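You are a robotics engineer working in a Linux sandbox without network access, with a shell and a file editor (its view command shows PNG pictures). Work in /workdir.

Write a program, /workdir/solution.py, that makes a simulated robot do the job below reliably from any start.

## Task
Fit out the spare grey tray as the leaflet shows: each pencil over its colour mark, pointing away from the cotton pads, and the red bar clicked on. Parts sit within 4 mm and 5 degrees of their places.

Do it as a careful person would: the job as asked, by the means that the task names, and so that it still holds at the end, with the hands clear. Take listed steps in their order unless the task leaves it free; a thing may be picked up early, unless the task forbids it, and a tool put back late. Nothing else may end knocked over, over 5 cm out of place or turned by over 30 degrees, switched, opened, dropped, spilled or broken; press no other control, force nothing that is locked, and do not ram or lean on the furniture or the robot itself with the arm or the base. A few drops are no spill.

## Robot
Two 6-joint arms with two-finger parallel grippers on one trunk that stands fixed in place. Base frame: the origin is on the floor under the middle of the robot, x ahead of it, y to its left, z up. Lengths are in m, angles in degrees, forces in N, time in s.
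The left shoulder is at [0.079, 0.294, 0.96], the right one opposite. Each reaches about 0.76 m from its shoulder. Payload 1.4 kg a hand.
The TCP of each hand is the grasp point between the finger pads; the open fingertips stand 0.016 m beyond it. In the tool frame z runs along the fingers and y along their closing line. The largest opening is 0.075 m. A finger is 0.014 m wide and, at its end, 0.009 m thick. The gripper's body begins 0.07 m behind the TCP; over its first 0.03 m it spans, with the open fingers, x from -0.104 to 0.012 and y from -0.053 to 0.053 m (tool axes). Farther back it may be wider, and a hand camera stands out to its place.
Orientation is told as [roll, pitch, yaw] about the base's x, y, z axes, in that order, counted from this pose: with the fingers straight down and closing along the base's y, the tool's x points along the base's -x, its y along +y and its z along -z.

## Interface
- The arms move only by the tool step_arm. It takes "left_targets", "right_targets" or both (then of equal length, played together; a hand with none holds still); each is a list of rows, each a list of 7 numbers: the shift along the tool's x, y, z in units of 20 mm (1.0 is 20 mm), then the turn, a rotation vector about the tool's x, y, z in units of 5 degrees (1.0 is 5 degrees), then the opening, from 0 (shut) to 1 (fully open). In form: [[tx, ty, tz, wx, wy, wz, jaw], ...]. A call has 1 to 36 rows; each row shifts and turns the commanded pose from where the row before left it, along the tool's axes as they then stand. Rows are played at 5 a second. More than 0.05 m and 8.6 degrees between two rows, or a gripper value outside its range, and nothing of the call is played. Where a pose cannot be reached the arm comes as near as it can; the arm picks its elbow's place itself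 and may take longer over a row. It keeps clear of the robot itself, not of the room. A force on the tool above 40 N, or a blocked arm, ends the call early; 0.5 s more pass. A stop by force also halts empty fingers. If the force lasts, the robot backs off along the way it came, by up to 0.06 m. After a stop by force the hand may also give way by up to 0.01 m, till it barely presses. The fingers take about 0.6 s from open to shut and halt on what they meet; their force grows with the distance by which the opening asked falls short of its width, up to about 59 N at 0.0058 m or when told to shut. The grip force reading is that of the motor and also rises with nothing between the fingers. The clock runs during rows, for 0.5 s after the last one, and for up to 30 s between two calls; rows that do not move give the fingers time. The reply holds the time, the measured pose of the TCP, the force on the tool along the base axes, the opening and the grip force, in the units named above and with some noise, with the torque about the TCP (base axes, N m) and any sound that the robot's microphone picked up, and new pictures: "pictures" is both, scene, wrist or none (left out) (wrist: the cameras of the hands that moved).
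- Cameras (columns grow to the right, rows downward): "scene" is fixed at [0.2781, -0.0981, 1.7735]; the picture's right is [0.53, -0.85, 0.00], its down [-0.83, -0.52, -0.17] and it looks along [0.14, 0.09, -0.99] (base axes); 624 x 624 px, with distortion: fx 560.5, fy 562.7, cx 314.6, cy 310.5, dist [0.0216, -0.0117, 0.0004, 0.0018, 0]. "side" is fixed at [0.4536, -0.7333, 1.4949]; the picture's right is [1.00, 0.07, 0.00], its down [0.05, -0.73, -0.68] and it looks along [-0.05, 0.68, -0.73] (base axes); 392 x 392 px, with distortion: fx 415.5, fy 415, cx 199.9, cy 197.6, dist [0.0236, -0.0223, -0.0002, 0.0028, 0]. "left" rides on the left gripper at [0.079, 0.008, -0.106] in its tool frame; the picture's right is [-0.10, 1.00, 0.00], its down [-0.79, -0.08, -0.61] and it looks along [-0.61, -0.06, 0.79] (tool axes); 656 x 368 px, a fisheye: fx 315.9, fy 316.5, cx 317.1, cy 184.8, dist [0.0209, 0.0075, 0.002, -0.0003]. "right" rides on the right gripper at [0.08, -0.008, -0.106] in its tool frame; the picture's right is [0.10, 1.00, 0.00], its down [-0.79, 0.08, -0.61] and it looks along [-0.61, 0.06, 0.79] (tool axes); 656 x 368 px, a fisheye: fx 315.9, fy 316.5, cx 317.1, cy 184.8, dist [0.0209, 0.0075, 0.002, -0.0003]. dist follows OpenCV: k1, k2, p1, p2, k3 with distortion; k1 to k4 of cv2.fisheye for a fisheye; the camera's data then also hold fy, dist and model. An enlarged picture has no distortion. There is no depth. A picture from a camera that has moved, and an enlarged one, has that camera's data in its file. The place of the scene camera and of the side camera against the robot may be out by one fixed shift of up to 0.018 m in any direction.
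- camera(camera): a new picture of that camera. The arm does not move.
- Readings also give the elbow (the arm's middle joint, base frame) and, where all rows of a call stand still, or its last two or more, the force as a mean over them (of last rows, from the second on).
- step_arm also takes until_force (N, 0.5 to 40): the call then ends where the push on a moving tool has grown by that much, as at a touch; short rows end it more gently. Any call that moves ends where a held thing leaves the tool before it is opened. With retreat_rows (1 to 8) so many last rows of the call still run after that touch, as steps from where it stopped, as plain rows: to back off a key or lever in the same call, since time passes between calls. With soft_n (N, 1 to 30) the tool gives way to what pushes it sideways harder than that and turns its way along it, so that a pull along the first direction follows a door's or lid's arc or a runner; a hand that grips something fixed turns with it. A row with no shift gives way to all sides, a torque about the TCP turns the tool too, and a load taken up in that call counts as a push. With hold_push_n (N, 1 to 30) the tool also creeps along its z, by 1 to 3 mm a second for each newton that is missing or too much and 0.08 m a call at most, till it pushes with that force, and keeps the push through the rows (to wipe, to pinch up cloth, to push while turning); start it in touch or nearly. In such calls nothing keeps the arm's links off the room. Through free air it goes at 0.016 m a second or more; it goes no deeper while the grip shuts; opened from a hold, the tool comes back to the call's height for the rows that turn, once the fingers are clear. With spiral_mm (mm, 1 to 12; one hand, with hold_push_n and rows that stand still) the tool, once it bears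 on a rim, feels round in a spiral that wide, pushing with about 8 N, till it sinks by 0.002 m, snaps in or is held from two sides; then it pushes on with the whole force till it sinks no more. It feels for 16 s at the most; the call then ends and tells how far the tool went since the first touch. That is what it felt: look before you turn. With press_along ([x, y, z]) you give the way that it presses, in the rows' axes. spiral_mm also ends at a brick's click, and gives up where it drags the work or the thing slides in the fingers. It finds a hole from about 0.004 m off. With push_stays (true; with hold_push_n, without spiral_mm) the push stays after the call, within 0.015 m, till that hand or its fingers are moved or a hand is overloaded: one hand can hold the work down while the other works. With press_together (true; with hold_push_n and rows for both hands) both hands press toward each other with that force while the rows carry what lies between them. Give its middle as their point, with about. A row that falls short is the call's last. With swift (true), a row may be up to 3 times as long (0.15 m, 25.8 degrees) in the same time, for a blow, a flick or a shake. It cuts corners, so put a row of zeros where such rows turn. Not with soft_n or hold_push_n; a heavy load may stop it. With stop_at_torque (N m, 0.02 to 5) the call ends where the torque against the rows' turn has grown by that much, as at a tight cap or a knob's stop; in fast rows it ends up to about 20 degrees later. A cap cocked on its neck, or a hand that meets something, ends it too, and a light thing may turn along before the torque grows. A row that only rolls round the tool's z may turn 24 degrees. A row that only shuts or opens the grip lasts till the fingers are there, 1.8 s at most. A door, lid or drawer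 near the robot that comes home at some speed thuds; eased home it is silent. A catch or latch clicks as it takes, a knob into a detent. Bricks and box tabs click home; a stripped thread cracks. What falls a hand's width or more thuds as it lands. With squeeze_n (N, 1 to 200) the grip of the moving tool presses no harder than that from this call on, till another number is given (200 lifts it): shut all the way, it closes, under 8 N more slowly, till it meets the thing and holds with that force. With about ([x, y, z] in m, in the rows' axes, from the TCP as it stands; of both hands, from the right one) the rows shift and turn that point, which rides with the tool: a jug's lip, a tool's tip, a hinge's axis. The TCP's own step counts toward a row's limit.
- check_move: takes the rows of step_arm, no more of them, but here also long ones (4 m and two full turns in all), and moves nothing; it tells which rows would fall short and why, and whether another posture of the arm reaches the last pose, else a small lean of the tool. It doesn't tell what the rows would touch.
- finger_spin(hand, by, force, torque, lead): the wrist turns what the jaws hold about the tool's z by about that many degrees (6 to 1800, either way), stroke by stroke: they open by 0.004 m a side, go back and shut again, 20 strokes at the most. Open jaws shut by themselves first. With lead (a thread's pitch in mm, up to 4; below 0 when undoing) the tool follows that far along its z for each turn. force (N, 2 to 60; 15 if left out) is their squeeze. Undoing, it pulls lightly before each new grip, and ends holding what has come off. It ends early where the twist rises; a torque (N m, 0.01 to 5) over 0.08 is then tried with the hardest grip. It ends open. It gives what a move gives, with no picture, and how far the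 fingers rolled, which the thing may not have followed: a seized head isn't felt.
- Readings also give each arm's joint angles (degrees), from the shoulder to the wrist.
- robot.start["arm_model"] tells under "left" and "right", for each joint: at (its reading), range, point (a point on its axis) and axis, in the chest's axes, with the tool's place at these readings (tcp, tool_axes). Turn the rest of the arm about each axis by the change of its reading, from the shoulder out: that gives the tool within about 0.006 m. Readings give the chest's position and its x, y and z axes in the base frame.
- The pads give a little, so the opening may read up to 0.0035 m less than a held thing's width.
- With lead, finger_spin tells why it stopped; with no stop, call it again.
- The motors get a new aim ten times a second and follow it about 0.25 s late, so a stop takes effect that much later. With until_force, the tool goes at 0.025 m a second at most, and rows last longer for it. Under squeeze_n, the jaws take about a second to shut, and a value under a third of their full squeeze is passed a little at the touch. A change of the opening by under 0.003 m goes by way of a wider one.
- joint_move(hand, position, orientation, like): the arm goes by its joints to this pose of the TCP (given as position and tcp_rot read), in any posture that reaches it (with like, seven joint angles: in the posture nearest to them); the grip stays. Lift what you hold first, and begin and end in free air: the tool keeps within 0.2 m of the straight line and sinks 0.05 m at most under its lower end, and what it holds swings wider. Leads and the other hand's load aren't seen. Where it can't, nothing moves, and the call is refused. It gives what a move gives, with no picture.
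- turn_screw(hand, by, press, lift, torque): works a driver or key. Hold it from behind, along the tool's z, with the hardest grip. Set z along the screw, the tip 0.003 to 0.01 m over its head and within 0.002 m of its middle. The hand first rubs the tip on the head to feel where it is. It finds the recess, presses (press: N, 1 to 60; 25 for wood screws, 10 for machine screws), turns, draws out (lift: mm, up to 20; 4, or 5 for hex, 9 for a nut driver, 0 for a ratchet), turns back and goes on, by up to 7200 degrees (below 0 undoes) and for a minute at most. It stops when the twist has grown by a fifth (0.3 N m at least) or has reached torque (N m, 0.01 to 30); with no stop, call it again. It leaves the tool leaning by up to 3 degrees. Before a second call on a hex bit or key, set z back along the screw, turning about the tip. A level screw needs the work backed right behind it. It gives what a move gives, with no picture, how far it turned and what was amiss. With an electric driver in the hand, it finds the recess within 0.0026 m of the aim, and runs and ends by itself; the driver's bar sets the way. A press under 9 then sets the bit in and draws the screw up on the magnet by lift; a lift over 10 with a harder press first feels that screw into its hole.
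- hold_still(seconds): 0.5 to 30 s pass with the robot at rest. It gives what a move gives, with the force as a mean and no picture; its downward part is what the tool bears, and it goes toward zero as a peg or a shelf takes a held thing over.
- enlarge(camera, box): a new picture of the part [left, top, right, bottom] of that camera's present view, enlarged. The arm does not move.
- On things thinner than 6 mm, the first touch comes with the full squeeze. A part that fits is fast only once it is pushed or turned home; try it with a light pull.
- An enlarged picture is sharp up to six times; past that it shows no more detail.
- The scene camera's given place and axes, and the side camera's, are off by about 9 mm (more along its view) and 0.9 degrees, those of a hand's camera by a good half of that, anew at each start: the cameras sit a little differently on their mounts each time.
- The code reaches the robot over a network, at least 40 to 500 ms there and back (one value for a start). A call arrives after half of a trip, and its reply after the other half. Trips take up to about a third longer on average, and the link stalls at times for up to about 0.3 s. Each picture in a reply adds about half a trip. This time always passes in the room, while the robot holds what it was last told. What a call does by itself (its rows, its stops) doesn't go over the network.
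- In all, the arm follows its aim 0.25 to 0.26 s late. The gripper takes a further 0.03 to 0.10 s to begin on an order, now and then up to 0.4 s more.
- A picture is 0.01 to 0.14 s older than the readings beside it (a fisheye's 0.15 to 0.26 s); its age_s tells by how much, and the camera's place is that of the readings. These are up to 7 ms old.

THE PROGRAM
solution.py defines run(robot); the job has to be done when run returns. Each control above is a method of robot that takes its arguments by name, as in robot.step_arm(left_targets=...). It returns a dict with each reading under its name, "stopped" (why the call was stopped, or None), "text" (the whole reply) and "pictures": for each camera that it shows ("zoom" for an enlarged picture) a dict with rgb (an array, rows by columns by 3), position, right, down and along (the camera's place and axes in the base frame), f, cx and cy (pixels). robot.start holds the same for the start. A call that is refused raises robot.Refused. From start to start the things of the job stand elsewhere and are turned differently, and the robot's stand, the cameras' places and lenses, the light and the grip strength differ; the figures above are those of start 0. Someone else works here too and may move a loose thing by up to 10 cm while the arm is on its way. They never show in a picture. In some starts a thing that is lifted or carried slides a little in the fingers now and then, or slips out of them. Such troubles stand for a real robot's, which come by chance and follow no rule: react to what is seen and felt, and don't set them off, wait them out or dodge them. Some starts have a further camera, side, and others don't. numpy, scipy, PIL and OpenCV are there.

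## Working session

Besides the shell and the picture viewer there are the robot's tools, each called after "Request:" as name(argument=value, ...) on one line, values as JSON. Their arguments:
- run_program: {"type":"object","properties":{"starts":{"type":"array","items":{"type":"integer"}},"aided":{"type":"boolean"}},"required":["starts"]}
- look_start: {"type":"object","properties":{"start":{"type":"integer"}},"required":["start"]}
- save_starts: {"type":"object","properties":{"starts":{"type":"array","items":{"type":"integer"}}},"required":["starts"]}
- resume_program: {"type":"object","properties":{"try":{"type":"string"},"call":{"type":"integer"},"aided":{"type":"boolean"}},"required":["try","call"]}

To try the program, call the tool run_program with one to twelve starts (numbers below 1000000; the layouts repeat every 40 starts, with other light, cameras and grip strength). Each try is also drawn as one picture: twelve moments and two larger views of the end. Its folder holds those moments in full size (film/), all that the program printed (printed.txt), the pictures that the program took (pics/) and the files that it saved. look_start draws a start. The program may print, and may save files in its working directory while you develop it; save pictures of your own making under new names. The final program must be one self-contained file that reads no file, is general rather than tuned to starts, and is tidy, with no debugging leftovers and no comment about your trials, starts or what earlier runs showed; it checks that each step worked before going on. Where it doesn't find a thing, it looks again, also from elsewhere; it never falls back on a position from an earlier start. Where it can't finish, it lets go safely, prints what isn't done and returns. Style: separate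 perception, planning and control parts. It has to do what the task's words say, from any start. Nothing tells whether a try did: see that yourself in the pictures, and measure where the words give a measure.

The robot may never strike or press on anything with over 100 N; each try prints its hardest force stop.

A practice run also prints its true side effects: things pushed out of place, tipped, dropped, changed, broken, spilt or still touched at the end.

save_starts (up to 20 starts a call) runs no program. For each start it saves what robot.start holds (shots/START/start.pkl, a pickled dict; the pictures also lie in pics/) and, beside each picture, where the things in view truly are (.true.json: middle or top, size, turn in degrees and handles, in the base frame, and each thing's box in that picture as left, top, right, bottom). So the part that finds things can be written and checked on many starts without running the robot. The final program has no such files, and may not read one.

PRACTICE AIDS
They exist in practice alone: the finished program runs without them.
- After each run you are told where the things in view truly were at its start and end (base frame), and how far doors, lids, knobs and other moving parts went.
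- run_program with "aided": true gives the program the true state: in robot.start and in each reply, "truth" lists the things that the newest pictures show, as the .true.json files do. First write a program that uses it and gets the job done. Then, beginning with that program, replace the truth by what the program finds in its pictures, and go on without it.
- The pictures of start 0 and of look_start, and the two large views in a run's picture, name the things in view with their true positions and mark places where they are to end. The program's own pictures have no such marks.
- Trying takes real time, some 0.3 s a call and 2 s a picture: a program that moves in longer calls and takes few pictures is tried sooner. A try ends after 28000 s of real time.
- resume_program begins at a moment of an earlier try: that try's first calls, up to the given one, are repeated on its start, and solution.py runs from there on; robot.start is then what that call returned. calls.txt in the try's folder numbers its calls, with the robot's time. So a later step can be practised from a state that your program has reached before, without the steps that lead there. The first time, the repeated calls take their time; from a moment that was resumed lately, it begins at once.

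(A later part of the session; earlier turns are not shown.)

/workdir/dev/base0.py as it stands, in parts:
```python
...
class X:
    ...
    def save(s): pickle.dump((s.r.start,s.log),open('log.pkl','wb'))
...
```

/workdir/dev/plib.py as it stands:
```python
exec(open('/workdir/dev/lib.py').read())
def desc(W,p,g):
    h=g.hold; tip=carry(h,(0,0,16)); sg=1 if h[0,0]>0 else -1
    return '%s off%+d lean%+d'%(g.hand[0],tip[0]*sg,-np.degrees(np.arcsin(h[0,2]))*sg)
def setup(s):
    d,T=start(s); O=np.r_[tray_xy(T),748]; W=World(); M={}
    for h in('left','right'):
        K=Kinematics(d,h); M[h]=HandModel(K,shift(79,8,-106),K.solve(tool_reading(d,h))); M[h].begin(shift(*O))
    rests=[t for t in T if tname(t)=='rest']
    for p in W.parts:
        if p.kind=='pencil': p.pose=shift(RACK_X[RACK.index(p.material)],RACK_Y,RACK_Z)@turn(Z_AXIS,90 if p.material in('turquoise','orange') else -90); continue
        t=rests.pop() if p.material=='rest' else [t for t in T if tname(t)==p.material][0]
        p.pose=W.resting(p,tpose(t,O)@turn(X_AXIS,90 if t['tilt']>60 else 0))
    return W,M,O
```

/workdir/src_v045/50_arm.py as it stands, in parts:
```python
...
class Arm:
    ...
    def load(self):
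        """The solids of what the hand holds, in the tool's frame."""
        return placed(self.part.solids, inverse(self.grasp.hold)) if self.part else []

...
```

Request:
run_program(starts=[30,31,32,33,34,35,36,37,38,39])

```text
start 30: the program ran to its end; ended at 808 s after 243 calls; force stops 0; side effects: none; picture: runs/045_start30/film.png
truly, at the start (base frame, m): tray divider middle [0.581, -0.025, 0.761], turned -90.0 degrees; pencil rest middle [0.68, -0.124, 0.755], turned -78.0 degrees; pencil rest middle [0.679, 0.156, 0.743], turned 1.0 degrees; carmine studio pencil middle [0.472, 0.13, 0.767], turned -90.0 degrees; tangerine studio pencil middle [0.586, 0.13, 0.767], turned 90.0 degrees; lemon studio pencil middle [0.358, 0.13, 0.767], turned -90.0 degrees; leaf studio pencil middle [0.548, 0.13, 0.767], turned -90.0 degrees; turquoise studio pencil middle [0.434, 0.13, 0.767], turned 90.0 degrees; cobalt studio pencil middle [0.624, 0.13, 0.767], turned -90.0 degrees; plum studio pencil middle [0.396, 0.13, 0.767], turned -90.0 degrees; blush studio pencil middle [0.51, 0.13, 0.767], turned -90.0 degrees; banded cotton pad bundle middle [0.409, -0.453, 0.76], turned 60.0 degrees; pink block eraser middle [0.545, -0.488, 0.747], turned -28.0 degrees; green block eraser middle [0.442, -0.354, 0.755], turned -17.0 degrees; clip bar middle [0.605, -0.242, 0.758], turned 85.0 degrees; spare grey tray middle [0.406, -0.145, 0.763], turned -90.0 degrees
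truly, at the end (base frame, m): tray divider middle [0.405, -0.107, 0.765], turned -90.0 degrees; pencil rest middle [0.68, -0.124, 0.755], turned -78.0 degrees; pencil rest middle [0.663, 0.324, 0.743], turned -36.0 degrees; carmine studio pencil middle [0.472, 0.13, 0.767], turned -90.0 degrees; tangerine studio pencil middle [0.586, 0.13, 0.767], turned 90.0 degrees; lemon studio pencil middle [0.358, 0.13, 0.767], turned -90.0 degrees; leaf studio pencil middle [0.548, 0.13, 0.767], turned -90.0 degrees; turquoise studio pencil middle [0.434, 0.13, 0.767], turned 90.0 degrees; cobalt studio pencil middle [0.624, 0.13, 0.767], turned -90.0 degrees; plum studio pencil middle [0.396, 0.13, 0.767], turned -90.0 degrees; blush studio pencil middle [0.51, 0.13, 0.767], turned -90.0 degrees; banded cotton pad bundle middle [0.409, -0.453, 0.76], turned 60.0 degrees; pink block eraser middle [0.545, -0.488, 0.747], turned -28.0 degrees; green block eraser middle [0.442, -0.354, 0.755], turned -17.0 degrees; clip bar middle [0.605, -0.242, 0.758], turned 85.0 degrees
first pencil rest: stopped in row 4 (left hand): the arm was blocked (hand on something outside); the commanded pose is now the measured one
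first pencil rest: stopped in row 5 (left hand): the arm was blocked (hand on something outside); the commanded pose is now the measured one
first pencil rest: stopped in row 5 (left hand): the arm was blocked (hand on something outside); the commanded pose is now the measured one
first pencil rest: stopped in row 5 (left hand): the arm was blocked (hand on something outside); the commanded pose is now the measured one
first pencil rest: stopped in row 2 (left hand): the held thing left the tool; the commanded pose is now the measured one
first pencil rest: stopped in row 2 (left hand): the held thing left the tool; the commanded pose is now the measured one
Given up at: first pencil rest
Not done: first pencil rest, second pencil rest, pink pencil, purple pencil, blue pencil, turquoise pencil, green pencil, yellow pencil, orange pencil, red pencil, cotton pads, green eraser, pink eraser, red bar

start 31: the program ran to its end; ended at 1024 s after 375 calls; force stops 0; side effects: none; picture: runs/045_start31/film.png
truly, at the start (base frame, m): tray divider middle [0.531, 0.075, 0.761], turned -90.0 degrees; pencil rest middle [0.594, 0.036, 0.757], turned -80.0 degrees; pencil rest middle [0.518, -0.011, 0.757], turned 94.0 degrees; carmine studio pencil middle [0.422, 0.23, 0.767], turned -90.0 degrees; tangerine studio pencil middle [0.536, 0.23, 0.767], turned 90.0 degrees; lemon studio pencil middle [0.308, 0.23, 0.767], turned -90.0 degrees; leaf studio pencil middle [0.498, 0.23, 0.767], turned -90.0 degrees; turquoise studio pencil middle [0.384, 0.23, 0.767], turned 90.0 degrees; cobalt studio pencil middle [0.574, 0.23, 0.767], turned -90.0 degrees; plum studio pencil middle [0.346, 0.23, 0.767], turned -90.0 degrees; blush studio pencil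 middle [0.46, 0.23, 0.767], turned -90.0 degrees; banded cotton pad bundle middle [0.371, -0.367, 0.757], turned -1.0 degrees; pink block eraser middle [0.328, -0.276, 0.755], turned -41.0 degrees; green block eraser middle [0.457, -0.259, 0.755], turned -95.0 degrees; clip bar middle [0.574, -0.164, 0.759], turned -32.0 degrees; spare grey tray middle [0.356, -0.045, 0.763], turned -90.0 degrees
truly, at the end (base frame, m): tray divider middle [0.357, -0.006, 0.765], turned -90.0 degrees; pencil rest middle [0.356, -0.15, 0.761], turned -90.0 degrees; pencil rest middle [0.356, -0.05, 0.761], turned 90.0 degrees; carmine studio pencil middle [0.302, -0.102, 0.768], turned -90.0 degrees; tangerine studio pencil middle [0.318, -0.102, 0.768], turned -90.0 degrees; lemon studio pencil middle [0.333, -0.102, 0.768], turned -90.0 degrees; leaf studio pencil middle [0.349, -0.101, 0.768], turned -90.0 degrees; turquoise studio pencil middle [0.364, -0.102, 0.768], turned -90.0 degrees; cobalt studio pencil middle [0.38, -0.103, 0.768], turned -90.0 degrees; plum studio pencil middle [0.395, -0.103, 0.768], turned -90.0 degrees; blush studio pencil middle [0.411, -0.104, 0.768], turned -90.0 degrees; banded cotton pad bundle middle [0.384, 0.05, 0.764], turned 91.0 degrees; pink block eraser middle [0.32, 0.076, 0.759], turned -90.0 degrees; green block eraser middle [0.32, 0.031, 0.759], turned -90.0 degrees; clip bar middle [0.356, -0.1, 0.782], turned -90.0 degrees
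The tray is fitted out.

start 32: the program ran to its end; ended at 626 s after 208 calls; force stops 0; side effects: none; picture: runs/045_start32/film.png
truly, at the start (base frame, m): tray divider middle [0.581, 0.025, 0.761], turned -90.0 degrees; pencil rest middle [0.684, -0.115, 0.743], turned -11.0 degrees; pencil rest middle [0.512, -0.231, 0.757], turned 13.0 degrees; carmine studio pencil middle [0.472, 0.18, 0.767], turned -90.0 degrees; tangerine studio pencil middle [0.586, 0.18, 0.767], turned 90.0 degrees; lemon studio pencil middle [0.358, 0.18, 0.767], turned -90.0 degrees; leaf studio pencil middle [0.548, 0.18, 0.767], turned -90.0 degrees; turquoise studio pencil middle [0.434, 0.18, 0.767], turned 90.0 degrees; cobalt studio pencil middle [0.624, 0.18, 0.767], turned -90.0 degrees; plum studio pencil middle [0.396, 0.18, 0.767], turned -90.0 degrees; blush studio pencil middle [0.51, 0.18, 0.767], turned -90.0 degrees; banded cotton pad bundle middle [0.531, -0.426, 0.758], turned -92.0 degrees; pink block eraser middle [0.415, -0.449, 0.747], turned -143.0 degrees; green block eraser middle [0.601, -0.301, 0.755], turned -48.0 degrees; clip bar middle [0.709, 0.057, 0.751], turned 21.0 degrees; spare grey tray middle [0.406, -0.095, 0.763], turned -90.0 degrees
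truly, at the end (base frame, m): tray divider middle [0.406, -0.056, 0.765], turned -90.0 degrees; pencil rest middle [0.684, -0.115, 0.743], turned -12.0 degrees; pencil rest middle [0.406, -0.101, 0.761], turned 90.0 degrees; carmine studio pencil middle [0.472, 0.18, 0.767], turned -90.0 degrees; tangerine studio pencil middle [0.586, 0.18, 0.767], turned 90.0 degrees; lemon studio pencil middle [0.358, 0.18, 0.767], turned -90.0 degrees; leaf studio pencil middle [0.548, 0.18, 0.767], turned -90.0 degrees; turquoise studio pencil middle [0.434, 0.18, 0.767], turned 90.0 degrees; cobalt studio pencil middle [0.624, 0.18, 0.767], turned -90.0 degrees; plum studio pencil middle [0.396, 0.18, 0.767], turned -90.0 degrees; blush studio pencil middle [0.51, 0.18, 0.767], turned -90.0 degrees; banded cotton pad bundle middle [0.531, -0.427, 0.758], turned -92.0 degrees; pink block eraser middle [0.415, -0.449, 0.747], turned -143.0 degrees; green block eraser middle [0.601, -0.301, 0.755], turned -48.0 degrees; clip bar middle [0.709, 0.057, 0.751], turned 21.0 degrees
divider: it does not go down its slots
second pencil rest: no hand can take it where it lies
second pencil rest: no hand can take it where it lies
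second pencil rest: no hand can take it where it lies
second pencil rest: no hand can take it where it lies
second pencil rest: no hand can take it where it lies
second pencil rest: no hand can take it where it lies
Given up at: second pencil rest
Not done: second pencil rest, pink pencil, purple pencil, blue pencil, turquoise pencil, green pencil, yellow pencil, orange pencil, red pencil, cotton pads, green eraser, pink eraser, red bar

start 33: the program ran to its end; ended at 960 s after 414 calls; force stops 0; side effects: none; picture: runs/045_start33/film.png
truly, at the start (base frame, m): tray divider middle [0.481, 0.075, 0.761], turned -90.0 degrees; pencil rest middle [0.593, 0.008, 0.754], turned -61.0 degrees; pencil rest middle [0.458, -0.092, 0.757], turned -90.0 degrees; carmine studio pencil middle [0.372, 0.23, 0.767], turned -90.0 degrees; tangerine studio pencil middle [0.486, 0.23, 0.767], turned 90.0 degrees; lemon studio pencil middle [0.258, 0.23, 0.767], turned -90.0 degrees; leaf studio pencil middle [0.448, 0.23, 0.767], turned -90.0 degrees; turquoise studio pencil middle [0.334, 0.23, 0.767], turned 90.0 degrees; cobalt studio pencil middle [0.524, 0.23, 0.767], turned -90.0 degrees; plum studio pencil middle [0.296, 0.23, 0.767], turned -90.0 degrees; blush studio pencil middle [0.41, 0.23, 0.767], turned -90.0 degrees; banded cotton pad bundle middle [0.28, -0.377, 0.757], turned 32.0 degrees; pink block eraser middle [0.443, -0.355, 0.755], turned 160.0 degrees; green block eraser middle [0.313, -0.237, 0.755], turned -117.0 degrees; clip bar middle [0.485, -0.177, 0.759], turned 123.0 degrees; pencil project board middle [0.391, -0.01, 0.754], turned -90.0 degrees
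truly, at the end (base frame, m): tray divider middle [0.306, -0.005, 0.765], turned -90.0 degrees; pencil rest middle [0.307, -0.149, 0.761], turned -90.0 degrees; pencil rest middle [0.307, -0.049, 0.761], turned -90.0 degrees; carmine studio pencil middle [0.253, -0.102, 0.768], turned -90.0 degrees; tangerine studio pencil middle [0.268, -0.101, 0.768], turned -90.0 degrees; lemon studio pencil middle [0.284, -0.101, 0.768], turned -90.0 degrees; leaf studio pencil middle [0.299, -0.103, 0.768], turned -90.0 degrees; turquoise studio pencil middle [0.315, -0.102, 0.768], turned -90.0 degrees; cobalt studio pencil middle [0.33, -0.102, 0.768], turned -90.0 degrees; plum studio pencil middle [0.346, -0.101, 0.768], turned -90.0 degrees; blush studio pencil middle [0.361, -0.103, 0.768], turned -90.0 degrees; banded cotton pad bundle middle [0.334, 0.053, 0.764], turned 90.0 degrees; pink block eraser middle [0.271, 0.075, 0.759], turned -90.0 degrees; green block eraser middle [0.27, 0.031, 0.759], turned -90.0 degrees; clip bar middle [0.306, -0.099, 0.782], turned 90.0 degrees
red bar: it has come off again
red bar: the fingers have not shut on it
The tray is fitted out.

start 34: the program ran to its end; ended at 920 s after 375 calls; force stops 0; side effects: none; picture: runs/045_start34/film.png
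truly, at the start (base frame, m): tray divider middle [0.481, 0.125, 0.761], turned -90.0 degrees; pencil rest middle [0.624, 0.133, 0.749], turned -160.0 degrees; pencil rest middle [0.569, -0.079, 0.749], turned -179.0 degrees; carmine studio pencil middle [0.372, 0.28, 0.767], turned -90.0 degrees; tangerine studio pencil middle [0.486, 0.28, 0.767], turned 90.0 degrees; lemon studio pencil middle [0.258, 0.28, 0.767], turned -90.0 degrees; leaf studio pencil middle [0.448, 0.28, 0.767], turned -90.0 degrees; turquoise studio pencil middle [0.334, 0.28, 0.767], turned 90.0 degrees; cobalt studio pencil middle [0.524, 0.28, 0.767], turned -90.0 degrees; plum studio pencil middle [0.296, 0.28, 0.767], turned -90.0 degrees; blush studio pencil middle [0.41, 0.28, 0.767], turned -90.0 degrees; banded cotton pad bundle middle [0.31, -0.251, 0.76], turned -19.0 degrees; pink block eraser middle [0.213, -0.204, 0.754], turned 38.0 degrees; green block eraser middle [0.466, -0.309, 0.753], turned -113.0 degrees; clip bar middle [0.481, -0.15, 0.759], turned 38.0 degrees; spare grey tray middle [0.306, 0.005, 0.763], turned -90.0 degrees
truly, at the end (base frame, m): tray divider middle [0.306, 0.044, 0.765], turned -90.0 degrees; pencil rest middle [0.305, -0.1, 0.761], turned -90.0 degrees; pencil rest middle [0.305, 0.0, 0.761], turned -90.0 degrees; carmine studio pencil middle [0.251, -0.053, 0.768], turned -90.0 degrees; tangerine studio pencil middle [0.267, -0.053, 0.768], turned -90.0 degrees; lemon studio pencil middle [0.282, -0.053, 0.768], turned -90.0 degrees; leaf studio pencil middle [0.298, -0.053, 0.768], turned -90.0 degrees; turquoise studio pencil middle [0.313, -0.052, 0.768], turned -90.0 degrees; cobalt studio pencil middle [0.329, -0.053, 0.768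], turned -90.0 degrees; plum studio pencil middle [0.344, -0.052, 0.768], turned -90.0 degrees; blush studio pencil middle [0.36, -0.053, 0.768], turned -90.0 degrees; banded cotton pad bundle middle [0.334, 0.104, 0.764], turned 90.0 degrees; pink block eraser middle [0.27, 0.126, 0.759], turned 88.0 degrees; green block eraser middle [0.269, 0.08, 0.759], turned -90.0 degrees; clip bar middle [0.305, -0.05, 0.782], turned 90.0 degrees
The tray is fitted out.

start 35: the program ran to its end; ended at 1205 s after 472 calls; force stops 0; side effects: none; picture: runs/045_start35/film.png
truly, at the start (base frame, m): tray divider middle [0.581, -0.025, 0.761], turned -90.0 degrees; pencil rest middle [0.63, -0.363, 0.757], turned -70.0 degrees; pencil rest middle [0.575, -0.414, 0.757], turned 91.0 degrees; carmine studio pencil middle [0.472, 0.13, 0.767], turned -90.0 degrees; tangerine studio pencil middle [0.586, 0.13, 0.767], turned 90.0 degrees; lemon studio pencil middle [0.358, 0.13, 0.767], turned -90.0 degrees; leaf studio pencil middle [0.548, 0.13, 0.767], turned -90.0 degrees; turquoise studio pencil middle [0.434, 0.13, 0.767], turned 90.0 degrees; cobalt studio pencil middle [0.624, 0.13, 0.767], turned -90.0 degrees; plum studio pencil middle [0.396, 0.13, 0.767], turned -90.0 degrees; blush studio pencil middle [0.51, 0.13, 0.767], turned -90.0 degrees; banded cotton pad bundle middle [0.366, -0.48, 0.757], turned 28.0 degrees; pink block eraser middle [0.528, -0.503, 0.747], turned 152.0 degrees; green block eraser middle [0.432, -0.36, 0.755], turned 155.0 degrees; clip bar middle [0.64, -0.257, 0.757], turned -112.0 degrees; spare grey tray middle [0.406, -0.145, 0.763], turned -90.0 degrees
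truly, at the end (base frame, m): tray divider middle [0.407, -0.106, 0.765], turned -90.0 degrees; pencil rest middle [0.407, -0.25, 0.761], turned -90.0 degrees; pencil rest middle [0.407, -0.151, 0.761], turned 90.0 degrees; carmine studio pencil middle [0.353, -0.204, 0.768], turned -90.0 degrees; tangerine studio pencil middle [0.368, -0.202, 0.768], turned -90.0 degrees; lemon studio pencil middle [0.384, -0.203, 0.768], turned -90.0 degrees; leaf studio pencil middle [0.399, -0.202, 0.768], turned -90.0 degrees; turquoise studio pencil middle [0.415, -0.204, 0.768], turned -90.0 degrees; cobalt studio pencil middle [0.43, -0.203, 0.768], turned -90.0 degrees; plum studio pencil middle [0.446, -0.203, 0.768], turned -90.0 degrees; blush studio pencil middle [0.461, -0.203, 0.768], turned -90.0 degrees; banded cotton pad bundle middle [0.434, -0.051, 0.764], turned 90.0 degrees; pink block eraser middle [0.372, -0.024, 0.759], turned -89.0 degrees; green block eraser middle [0.371, -0.068, 0.759], turned 90.0 degrees; clip bar middle [0.406, -0.2, 0.782], turned -90.0 degrees
second pencil rest: it does not go down its slots
cotton pads: it does not sit in its place
cotton pads: it does not sit in its place
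The tray is fitted out.

start 36: the program ran to its end; ended at 1976 s after 698 calls; force stops 0; side effects: none; picture: runs/045_start36/film.png
truly, at the start (base frame, m): tray divider middle [0.431, -0.025, 0.761], turned -90.0 degrees; pencil rest middle [0.348, -0.145, 0.757], turned 2.0 degrees; pencil rest middle [0.565, -0.032, 0.749], turned -8.0 degrees; carmine studio pencil middle [0.322, 0.13, 0.767], turned -90.0 degrees; tangerine studio pencil middle [0.436, 0.13, 0.767], turned 90.0 degrees; lemon studio pencil middle [0.208, 0.13, 0.767], turned -90.0 degrees; leaf studio pencil middle [0.398, 0.13, 0.767], turned -90.0 degrees; turquoise studio pencil middle [0.284, 0.13, 0.767], turned 90.0 degrees; cobalt studio pencil middle [0.474, 0.13, 0.767], turned -90.0 degrees; plum studio pencil middle [0.246, 0.13, 0.767], turned -90.0 degrees; blush studio pencil middle [0.36, 0.13, 0.767], turned -90.0 degrees; banded cotton pad bundle middle [0.214, -0.471, 0.757], turned 166.0 degrees; pink block eraser middle [0.292, -0.373, 0.755], turned -147.0 degrees; green block eraser middle [0.394, -0.467, 0.753], turned -163.0 degrees; clip bar middle [0.49, -0.242, 0.757], turned -116.0 degrees; spare grey tray middle [0.256, -0.145, 0.763], turned -90.0 degrees
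truly, at the end (base frame, m): tray divider middle [0.254, -0.105, 0.765], turned 90.0 degrees; pencil rest middle [0.254, -0.149, 0.761], turned 90.0 degrees; pencil rest middle [0.255, -0.25, 0.761], turned 90.0 degrees; carmine studio pencil middle [0.2, -0.201, 0.768], turned -89.0 degrees; tangerine studio pencil middle [0.215, -0.202, 0.768], turned -89.0 degrees; lemon studio pencil middle [0.231, -0.203, 0.768], turned -89.0 degrees; leaf studio pencil middle [0.246, -0.203, 0.768], turned -89.0 degrees; turquoise studio pencil middle [0.262, -0.202, 0.768], turned -89.0 degrees; cobalt studio pencil middle [0.277, -0.199, 0.768], turned -89.0 degrees; plum studio pencil middle [0.288, -0.2, 0.771], turned -95.0 degrees; blush studio pencil middle [0.308, -0.204, 0.768], turned -89.0 degrees; banded cotton pad bundle middle [0.282, -0.049, 0.764], turned -90.0 degrees; pink block eraser middle [0.217, -0.024, 0.759], turned -90.0 degrees; green block eraser middle [0.219, -0.067, 0.759], turned -90.0 degrees; clip bar middle [0.254, -0.199, 0.783], turned -90.0 degrees
divider: it does not sit in its place
first pencil rest: the fingers have met something
yellow pencil: the fingers have met something
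yellow pencil: the fingers have met something
green eraser: it does not sit in its place
red bar: it has come off again
red bar: it has come off again
red bar: it has come off again
red bar: it has come off again
red bar: it has come off again
red bar: it has come off again
Given up at: red bar
Not done: purple pencil, green eraser, red bar

start 37: the program ran to its end; ended at 1108 s after 488 calls; force stops 0; side effects: none; picture: runs/045_start37/film.png
truly, at the start (base frame, m): tray divider middle [0.531, 0.075, 0.761], turned -90.0 degrees; pencil rest middle [0.664, 0.046, 0.749], turned 18.0 degrees; pencil rest middle [0.608, -0.083, 0.757], turned 89.0 degrees; carmine studio pencil middle [0.422, 0.23, 0.767], turned -90.0 degrees; tangerine studio pencil middle [0.536, 0.23, 0.767], turned 90.0 degrees; lemon studio pencil middle [0.308, 0.23, 0.767], turned -90.0 degrees; leaf studio pencil middle [0.498, 0.23, 0.767], turned -90.0 degrees; turquoise studio pencil middle [0.384, 0.23, 0.767], turned 90.0 degrees; cobalt studio pencil middle [0.574, 0.23, 0.767], turned -90.0 degrees; plum studio pencil middle [0.346, 0.23, 0.767], turned -90.0 degrees; blush studio pencil middle [0.46, 0.23, 0.767], turned -90.0 degrees; banded cotton pad bundle middle [0.292, -0.354, 0.76], turned 80.0 degrees; pink block eraser middle [0.526, -0.289, 0.755], turned 41.0 degrees; green block eraser middle [0.418, -0.399, 0.747], turned 22.0 degrees; clip bar middle [0.618, -0.151, 0.756], turned -76.0 degrees; pencil project board middle [0.441, -0.01, 0.754], turned -90.0 degrees
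truly, at the end (base frame, m): tray divider middle [0.357, -0.005, 0.765], turned -90.0 degrees; pencil rest middle [0.357, -0.149, 0.761], turned 90.0 degrees; pencil rest middle [0.357, -0.049, 0.761], turned 90.0 degrees; carmine studio pencil middle [0.303, -0.101, 0.768], turned -90.0 degrees; tangerine studio pencil middle [0.318, -0.102, 0.768], turned -90.0 degrees; lemon studio pencil middle [0.334, -0.102, 0.768], turned -90.0 degrees; leaf studio pencil middle [0.349, -0.102, 0.768], turned -90.0 degrees; turquoise studio pencil middle [0.364, -0.102, 0.768], turned -90.0 degrees; cobalt studio pencil middle [0.38, -0.1, 0.768], turned -90.0 degrees; plum studio pencil middle [0.395, -0.103, 0.768], turned -90.0 degrees; blush studio pencil middle [0.411, -0.101, 0.768], turned -90.0 degrees; banded cotton pad bundle middle [0.384, 0.053, 0.764], turned 89.0 degrees; pink block eraser middle [0.322, 0.076, 0.759], turned 90.0 degrees; green block eraser middle [0.321, 0.03, 0.759], turned 90.0 degrees; clip bar middle [0.357, -0.1, 0.782], turned -90.0 degrees
first pencil rest: it does not go down its slots
second pencil rest: the fingers have met something
cotton pads: it does not sit in its place
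The tray is fitted out.

start 38: the program ran to its end; ended at 887 s after 370 calls; force stops 0; side effects: none; picture: runs/045_start38/film.png
truly, at the start (base frame, m): tray divider middle [0.531, 0.075, 0.761], turned -90.0 degrees; pencil rest middle [0.652, 0.018, 0.754], turned -124.0 degrees; pencil rest middle [0.647, 0.16, 0.754], turned 135.0 degrees; carmine studio pencil middle [0.422, 0.23, 0.767], turned -90.0 degrees; tangerine studio pencil middle [0.536, 0.23, 0.767], turned 90.0 degrees; lemon studio pencil middle [0.308, 0.23, 0.767], turned -90.0 degrees; leaf studio pencil middle [0.498, 0.23, 0.767], turned -90.0 degrees; turquoise studio pencil middle [0.384, 0.23, 0.767], turned 90.0 degrees; cobalt studio pencil middle [0.574, 0.23, 0.767], turned -90.0 degrees; plum studio pencil middle [0.346, 0.23, 0.767], turned -90.0 degrees; blush studio pencil middle [0.46, 0.23, 0.767], turned -90.0 degrees; banded cotton pad bundle middle [0.326, -0.364, 0.759], turned -139.0 degrees; pink block eraser middle [0.495, -0.097, 0.755], turned 110.0 degrees; green block eraser middle [0.548, -0.167, 0.755], turned 138.0 degrees; clip bar middle [0.545, -0.273, 0.759], turned -40.0 degrees; pencil project board middle [0.441, -0.01, 0.754], turned -90.0 degrees
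truly, at the end (base frame, m): tray divider middle [0.357, -0.005, 0.765], turned -90.0 degrees; pencil rest middle [0.356, -0.149, 0.761], turned -90.0 degrees; pencil rest middle [0.357, -0.049, 0.761], turned 90.0 degrees; carmine studio pencil middle [0.302, -0.101, 0.768], turned -90.0 degrees; tangerine studio pencil middle [0.318, -0.101, 0.768], turned -90.0 degrees; lemon studio pencil middle [0.333, -0.101, 0.768], turned -90.0 degrees; leaf studio pencil middle [0.349, -0.103, 0.768], turned -90.0 degrees; turquoise studio pencil middle [0.364, -0.102, 0.768], turned -90.0 degrees; cobalt studio pencil middle [0.38, -0.102, 0.768], turned -90.0 degrees; plum studio pencil middle [0.395, -0.101, 0.768], turned -90.0 degrees; blush studio pencil middle [0.411, -0.103, 0.768], turned -90.0 degrees; banded cotton pad bundle middle [0.385, 0.051, 0.764], turned -90.0 degrees; pink block eraser middle [0.321, 0.077, 0.759], turned 90.0 degrees; green block eraser middle [0.322, 0.032, 0.759], turned 90.0 degrees; clip bar middle [0.357, -0.1, 0.782], turned -90.0 degrees
The tray is fitted out.

start 39: the program ran to its end; ended at 1017 s after 398 calls; force stops 0; side effects: none; picture: runs/045_start39/film.png
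truly, at the start (base frame, m): tray divider middle [0.481, 0.075, 0.761], turned -90.0 degrees; pencil rest middle [0.518, 0.124, 0.757], turned 91.0 degrees; pencil rest middle [0.588, -0.099, 0.754], turned 30.0 degrees; carmine studio pencil middle [0.372, 0.23, 0.767], turned -90.0 degrees; tangerine studio pencil middle [0.486, 0.23, 0.767], turned 90.0 degrees; lemon studio pencil middle [0.258, 0.23, 0.767], turned -90.0 degrees; leaf studio pencil middle [0.448, 0.23, 0.767], turned -90.0 degrees; turquoise studio pencil middle [0.334, 0.23, 0.767], turned 90.0 degrees; cobalt studio pencil middle [0.524, 0.23, 0.767], turned -90.0 degrees; plum studio pencil middle [0.296, 0.23, 0.767], turned -90.0 degrees; blush studio pencil middle [0.41, 0.23, 0.767], turned -90.0 degrees; banded cotton pad bundle middle [0.249, -0.297, 0.76], turned -122.0 degrees; pink block eraser middle [0.328, -0.397, 0.747], turned 42.0 degrees; green block eraser middle [0.44, -0.11, 0.755], turned -99.0 degrees; clip bar middle [0.542, -0.24, 0.757], turned 79.0 degrees; spare grey tray middle [0.306, -0.045, 0.763], turned -90.0 degrees
truly, at the end (base frame, m): tray divider middle [0.305, -0.005, 0.765], turned -90.0 degrees; pencil rest middle [0.306, -0.049, 0.761], turned 90.0 degrees; pencil rest middle [0.306, -0.149, 0.761], turned -90.0 degrees; carmine studio pencil middle [0.251, -0.102, 0.768], turned -90.0 degrees; tangerine studio pencil middle [0.267, -0.101, 0.768], turned -90.0 degrees; lemon studio pencil middle [0.282, -0.102, 0.768], turned -90.0 degrees; leaf studio pencil middle [0.298, -0.102, 0.768], turned -90.0 degrees; turquoise studio pencil middle [0.313, -0.1, 0.768], turned -90.0 degrees; cobalt studio pencil middle [0.329, -0.1, 0.768],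 turned -90.0 degrees; plum studio pencil middle [0.344, -0.102, 0.768], turned -90.0 degrees; blush studio pencil middle [0.36, -0.102, 0.768], turned -90.0 degrees; banded cotton pad bundle middle [0.332, 0.054, 0.764], turned -89.0 degrees; pink block eraser middle [0.271, 0.077, 0.759], turned 90.0 degrees; green block eraser middle [0.271, 0.032, 0.759], turned -90.0 degrees; clip bar middle [0.305, -0.099, 0.782], turned 90.0 degrees
The tray is fitted out.
```

```bash
cd /workdir; ls runs/045_start30 runs/045_start30/film; wc -l runs/045_start30/calls.txt; ls runs/045_start30/pics/*.png | sed 's/.*\///' | tr '\n' ' '; grep -v step_arm runs/045_start30/calls.txt | grep -v enlarge | head -40; cat dev/rlib.py
```

```text
runs/045_start30:
calls.txt
film
film.png
pics
printed.txt
solution.py

runs/045_start30/film:
00_0s.png
01_41s.png
02_72s.png
03_104s.png
04_131s.png
05_196s.png
06_273s.png
07_331s.png
08_399s.png
09_542s.png
10_666s.png
11_808s.png
243 runs/045_start30/calls.txt
000_left.png 000_right.png 000_scene.png 000_side.png 007_scene.png 008_zoom.png 009_zoom.png 010_zoom.png 011_zoom.png 012_zoom.png 013_zoom.png 017_left.png 020_left.png 022_left.png 025_left.png 027_left.png 035_right.png 038_right.png 040_right.png 043_right.png 045_right.png 048_right.png 059_right.png 062_right.png 073_right.png 080_left.png 100_scene.png 101_zoom.png 102_zoom.png 103_zoom.png 104_zoom.png 105_zoom.png 106_zoom.png 110_left.png 112_left.png 115_left.png 133_scene.png 134_zoom.png 135_zoom.png 136_zoom.png 137_zoom.png 138_zoom.png 139_zoom.png 143_left.png 145_left.png 148_left.png 166_scene.png 167_zoom.png 168_zoom.png 169_zoom.png 170_zoom.png 171_zoom.png 172_zoom.png 175_left.png 177_left.png 180_left.png 198_scene.png 199_zoom.png 200_zoom.png 201_zoom.png 202_zoom.png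 203_zoom.png 204_zoom.png 207_left.png 209_left.png 212_left.png 215_left.png 218_left.png 236_scene.png 237_zoom.png 238_zoom.png 239_zoom.png 240_zoom.png 241_zoom.png 242_zoom.png 243_side.png 244_zoom.png 245_zoom.png 246_zoom.png 247_zoom.png 248_zoom.png 249_zoom.png 252_right.png 254_right.png 260_left.png 262_left.png 265_left.png 1 1.2 s joint_move
3 5.3 s joint_move
5 10.8 s camera
72 210.9 s joint_move
79 226.8 s camera
101 298.3 s joint_move
108 312.9 s camera
130 383.3 s joint_move
137 399.0 s camera
160 473.0 s joint_move
167 487.4 s camera
193 650.9 s joint_move
194 651.6 s joint_move
201 665.7 s camera
208 673.2 s camera
237 793.3 s joint_move
exec(open('/workdir/dev/lib.py').read())
def load(run):
    """recorded calls with their pictures"""
    d=f'/workdir/runs/{run}'; R=pickle.load(open(d+'/rec.pkl','rb'))
    files={}
    for f in sorted(glob.glob(d+'/pics/*.png')): files.setdefault(f.split('_')[-1][:-4],[]).append(f)
    for n,k,x in R:
        for c,p in x['pictures'].items():
            p['file']=files[c].pop(0) if files.get(c) else None
    return R
def pic(p): return dict(p,rgb=np.array(Image.open(p['file']).convert('RGB')))
def lags(R):
    st=R[0][2]; K={h:Kinematics(st,h) for h in('left','right')}; cmd={h:tool_reading(st,h) for h in K}; last=dict(cmd); out=[]
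    for i,(n,k,x) in enumerate(R[1:],1):
        if n=='joint_move': h=k['hand']; cmd[h]=last[h]; out.append((i,h,None,None,None))
        if n=='step_arm':
            for h in K:
                if h+'_targets' in k:
                    P=[K[h].solve(cmd[h])]
                    for r in k[h+'_targets']:
                        cmd[h]=cmd[h]@nudge(np.r_[np.array(r[:3])*20,np.array(r[3:6])*5]); P.append(K[h].solve(cmd[h]))
                    out.append((i,h,np.array(P),K[h].solve(last[h]),K[h].solve(tool_reading(x,h))))
        if 'left_position' in x: last={h:tool_reading(x,h) for h in K}
    return K,out
```

View /workdir/runs/045_start30/film.png

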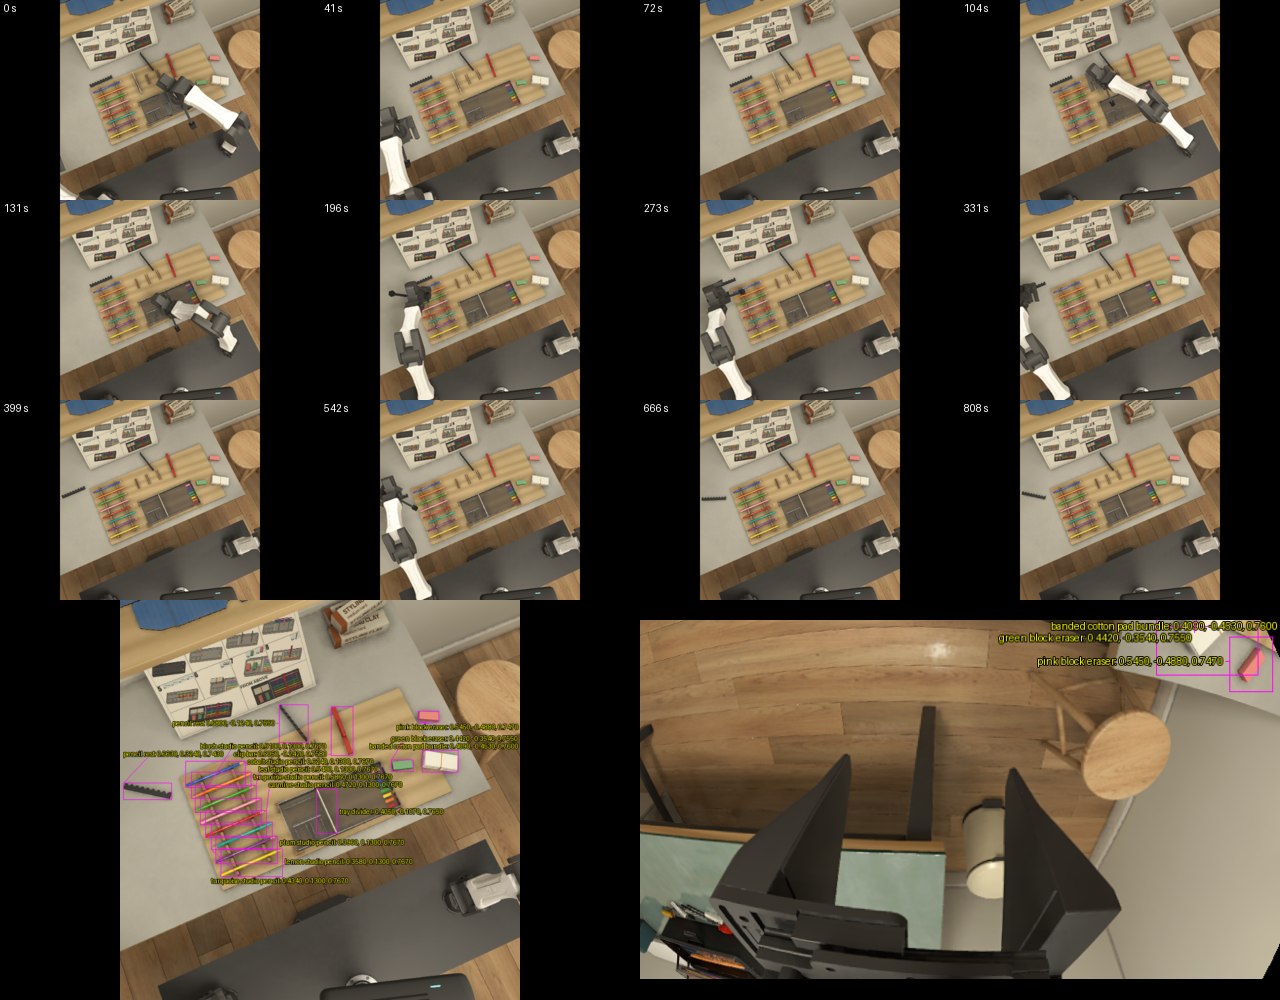

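Request:
save_starts(starts=[30,31,32,33,34,35,36,37,38,39])

```text
shots/30: start.pkl, pics/000_scene.true.json, pics/000_right.true.json, pics/000_left.true.json, pics/000_side.true.json
shots/31: start.pkl, pics/000_scene.true.json, pics/000_right.true.json, pics/000_left.true.json, pics/000_side.true.json
shots/32: start.pkl, pics/000_scene.true.json, pics/000_right.true.json, pics/000_left.true.json, pics/000_side.true.json
shots/33: start.pkl, pics/000_scene.true.json, pics/000_right.true.json, pics/000_left.true.json, pics/000_side.true.json
shots/34: start.pkl, pics/000_scene.true.json, pics/000_right.true.json, pics/000_left.true.json, pics/000_side.true.json
shots/35: start.pkl, pics/000_scene.true.json, pics/000_right.true.json, pics/000_left.true.json, pics/000_side.true.json
shots/36: start.pkl, pics/000_scene.true.json, pics/000_right.true.json, pics/000_left.true.json, pics/000_side.true.json
shots/37: start.pkl, pics/000_scene.true.json, pics/000_right.true.json, pics/000_left.true.json, pics/000_side.true.json
shots/38: start.pkl, pics/000_scene.true.json, pics/000_right.true.json, pics/000_left.true.json, pics/000_side.true.json
shots/39: start.pkl, pics/000_scene.true.json, pics/000_right.true.json, pics/000_left.true.json, pics/000_side.true.json
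```

```bash
cd /workdir && export OMP_NUM_THREADS=1 OPENBLAS_NUM_THREADS=1; (python dev/u2.py 30 > /tmp/a.txt 2>&1 & python dev/u2.py 32 > /tmp/b.txt 2>&1; wait); cat /tmp/a.txt /tmp/b.txt; sed -n '58,73p;86,102p;186,195p' runs/045_start30/calls.txt | tr '\n' ';'
```

```text
30 [ 406. -145.] fi(273,301,-5|91)D3(-160,160)l32:l0:16w18z-3H se(274,21,6|12)r36:6w6z-3 re(199,-97,10|175)r19:2w8z5 50s
32 [406. -95.] fi(106,-136,8|103)r0:0w6z-6 se(278,-20,-5|79)NOPLAN re(303,152,3|111)l46:19r-21w8z6Sr10:1w8z4 27s
58 167.7 s step_arm;59 172.1 s step_arm;60 176.6 s step_arm;61 181.5 s step_arm;62 182.3 s step_arm;63 195.6 s step_arm;64 197.7 s step_arm;65 199.1 s step_arm;66 201.7 s step_arm;67 203.2 s step_arm;68 205.0 s step_arm;69 206.6 s step_arm;70 208.3 s step_arm;71 210.2 s step_arm;72 210.9 s joint_move;73 212.1 s step_arm;86 239.2 s step_arm;87 242.6 s step_arm;88 243.3 s step_arm;89 246.2 s step_arm;90 247.0 s step_arm;91 272.6 s step_arm;92 273.4 s step_arm;93 285.9 s step_arm;94 287.3 s step_arm;95 288.7 s step_arm;96 291.3 s step_arm;97 292.7 s step_arm;98 293.9 s step_arm;99 295.4 s step_arm;100 297.5 s step_arm;101 298.3 s joint_move;102 299.5 s step_arm;186 641.4 s step_arm;187 642.8 s step_arm;188 643.8 s step_arm;189 644.6 s step_arm;190 645.5 s step_arm;191 646.5 s step_arm;192 650.1 s step_arm;193 650.9 s joint_move;194 651.6 s joint_move;195 652.8 s step_arm;
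```

View /workdir/runs/045_start32/film.png

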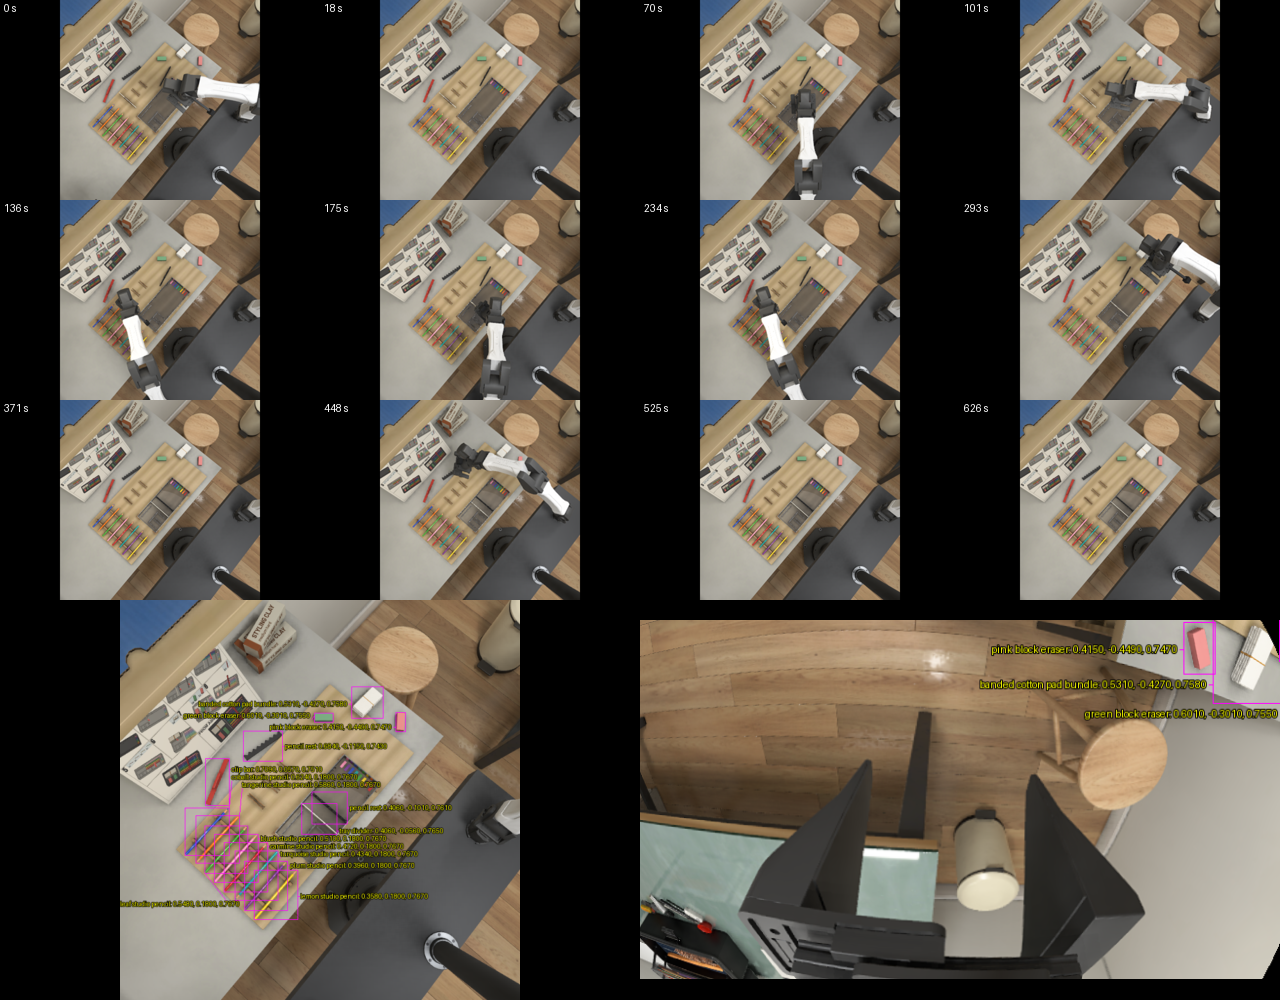

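View /workdir/runs/045_start36/film.png

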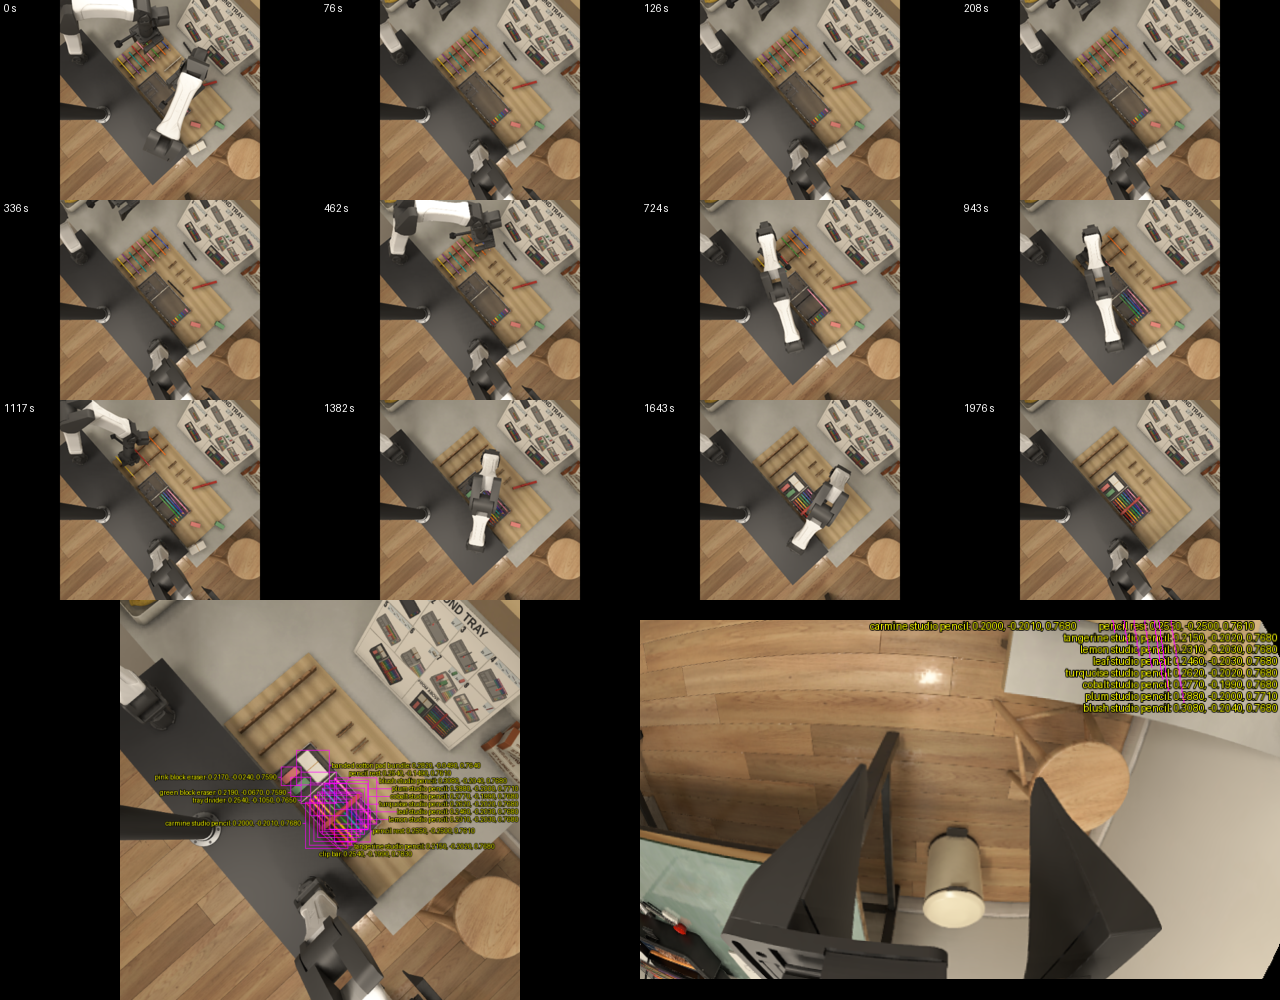

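```bash
cd /workdir && python - <<'E'
import glob,json,os
for f in sorted(glob.glob('runs/045_start36/pics/*.json')):
    if 'zoom' in f: continue
    d=json.load(open(f)); print(os.path.basename(f)[:-5],[round(v*1000) for v in d['position']],end='; ')
print(d.keys())
E
grep -v -E "step_arm|enlarge" runs/045_start36/calls.txt | tr '\n' ';'
```

```text
000_left [237, 108, 1072]; 000_right [204, -186, 1120]; 000_scene [173, -212, 1763]; 000_side [636, -682, 1495]; 007_scene [173, -212, 1763]; 017_left [190, 12, 1006]; 020_left [350, -62, 916]; 022_left [213, -35, 970]; 025_left [182, -68, 1007]; 028_left [261, -34, 920]; 035_right [296, -191, 1005]; 038_right [242, -203, 970]; 040_right [203, -203, 979]; 043_right [288, -191, 931]; 046_right [232, -220, 928]; 053_left [299, -26, 932]; 066_left [381, -112, 931]; 068_left [387, -109, 918]; 074_left [387, -110, 919]; 081_left [389, -111, 918]; 092_left [259, 3, 948]; 099_right [270, -120, 965]; 108_right [232, -117, 950]; 110_right [215, -116, 950]; 121_right [262, -215, 941]; 124_scene [173, -212, 1763]; 131_side [636, -682, 1495]; 141_right [301, -355, 980]; 143_right [342, -200, 982]; 149_left [320, 134, 992]; 155_right [230, -124, 958]; 157_right [309, -307, 917]; 164_left [316, -17, 922]; 177_scene [173, -212, 1763]; 184_side [636, -682, 1495]; 194_right [298, -356, 984]; 196_right [341, -199, 983]; 202_left [320, 133, 987]; 207_right [228, -122, 956]; 210_right [309, -306, 916]; 213_right [316, -125, 936]; 223_right [220, -158, 928]; 225_right [230, -156, 934]; 235_right [257, -259, 936]; 238_right [518, -13, 931]; 247_right [218, -260, 924]; 250_right [229, -259, 926]; 260_right [250, -363, 937]; 262_right [322, 7, 928]; 272_right [282, -311, 934]; 275_right [282, -313, 895]; 283_right [280, -312, 946]; 285_right [265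, 4, 923]; 297_right [268, -316, 924]; 300_right [266, -316, 888]; 306_right [269, -315, 940]; 312_left [477, 313, 914]; 320_left [269, -47, 921]; 327_left [271, -48, 883]; 336_left [271, -45, 932]; 341_right [282, 3, 926]; 351_right [276, -93, 942]; 354_right [275, -91, 902]; 361_right [280, -89, 956]; 364_right [338, 2, 920]; 372_right [278, -312, 928]; 376_right [277, -313, 893]; 382_right [282, -313, 939]; 385_right [273, 4, 905]; 399_scene [173, -212, 1763]; 408_left [301, 289, 978]; 410_left [182, 130, 994]; 415_right [278, -19, 886]; 430_scene [173, -212, 1763]; 439_left [298, 291, 976]; 441_left [183, 131, 996]; 443_left [268, 287, 882]; 452_left [244, -79, 908]; 456_left [243, -76, 866]; 461_left [247, -75, 918]; 467_right [363, 5, 909]; 476_right [255, -93, 940]; 479_right [252, -90, 899]; 484_right [264, -90, 949]; 486_right [321, 4, 926]; 496_right [251, -312, 918]; 499_right [250, -315, 878]; 505_right [260, -316, 928]; 508_right [134, -532, 916]; 519_right [281, -103, 928]; 521_right [283, -112, 900]; 529_right [284, -109, 941]; 532_right [383, -81, 945]; 535_right [363, -450, 935]; 543_right [203, -81, 960]; 545_right [203, -76, 933]; 552_right [203, -77, 972]; 554_right [328, -253, 897]; 556_right [327, -254, 896]; 558_right [188, -62, 992]; 560_right [245, -337, 929]; 569_right [202, -31, 966]; 571_right [201, -33, 935]; 578_right [201, -33, 975]; 580_right [326, -208, 898]; 582_right [182, -246, 989]; 584_right [206, -211, 959]; 586_right [203, -125, 989]; 588_right [205, -210, 959]; 591_right [184, -246, 988]; 593_right [203, -125, 988]; 595_right [429, -275, 930]; 605_right [212, -210, 963]; 617_right [182, -245, 989]; 619_right [206, -125, 992]; 621_right [244, -208, 958]; 630_right [229, -208, 964]; 642_right [181, -243, 987]; 644_right [204, -127,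 988]; 646_right [380, -79, 943]; 648_right [392, -158, 925]; 650_right [232, -208, 965]; 658_right [222, -209, 961]; 672_right [183, -246, 989]; 674_right [192, -209, 960]; 676_right [205, -128, 991]; 678_right [229, -209, 966]; 686_right [215, -210, 964]; 698_right [182, -247, 989]; 700_right [203, -128, 991]; 702_right [246, -209, 964]; 714_right [232, -210, 970]; 727_right [184, -247, 988]; 729_right [207, -124, 988]; 731_right [382, -77, 947]; 733_right [390, -160, 924]; 735_right [231, -210, 955]; 744_right [222, -209, 960]; dict_keys(['position', 'right', 'down', 'along', 'f', 'cx', 'cy', 'fy', 'dist', 'model', 'age_s'])
1 1.3 s joint_move;3 8.0 s joint_move;5 13.6 s camera;99 272.2 s camera;106 282.9 s camera;146 414.9 s camera;153 424.6 s camera;353 977.2 s camera;383 1060.8 s camera;557 1608.5 s joint_move;581 1663.0 s joint_move;610 1735.5 s joint_move;636 1796.9 s joint_move;664 1858.1 s joint_move;692 1963.2 s joint_move;
```

```bash
cd /workdir && python - <<'E'
from PIL import Image,ImageDraw
import glob
def sheet(ns,out,crop=None):
    W=Image.new('RGB',(656*3,368*((len(ns)+2)//3)))
    for i,n in enumerate(ns):
        f=glob.glob('runs/045_start36/pics/%03d_*.png'%n)[0]
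        im=Image.open(f).convert('RGB').point(lambda v:255*(v/255)**.75); ImageDraw.Draw(im).text((5,5),str(n))
        W.paste(im,((i%3)*656,(i//3)*368))
    W.save(out)
sheet([300,306,336,361,382,505,582,584,593,595,619,648],'/tmp/v.png')
E
```

```text
(no output)
```

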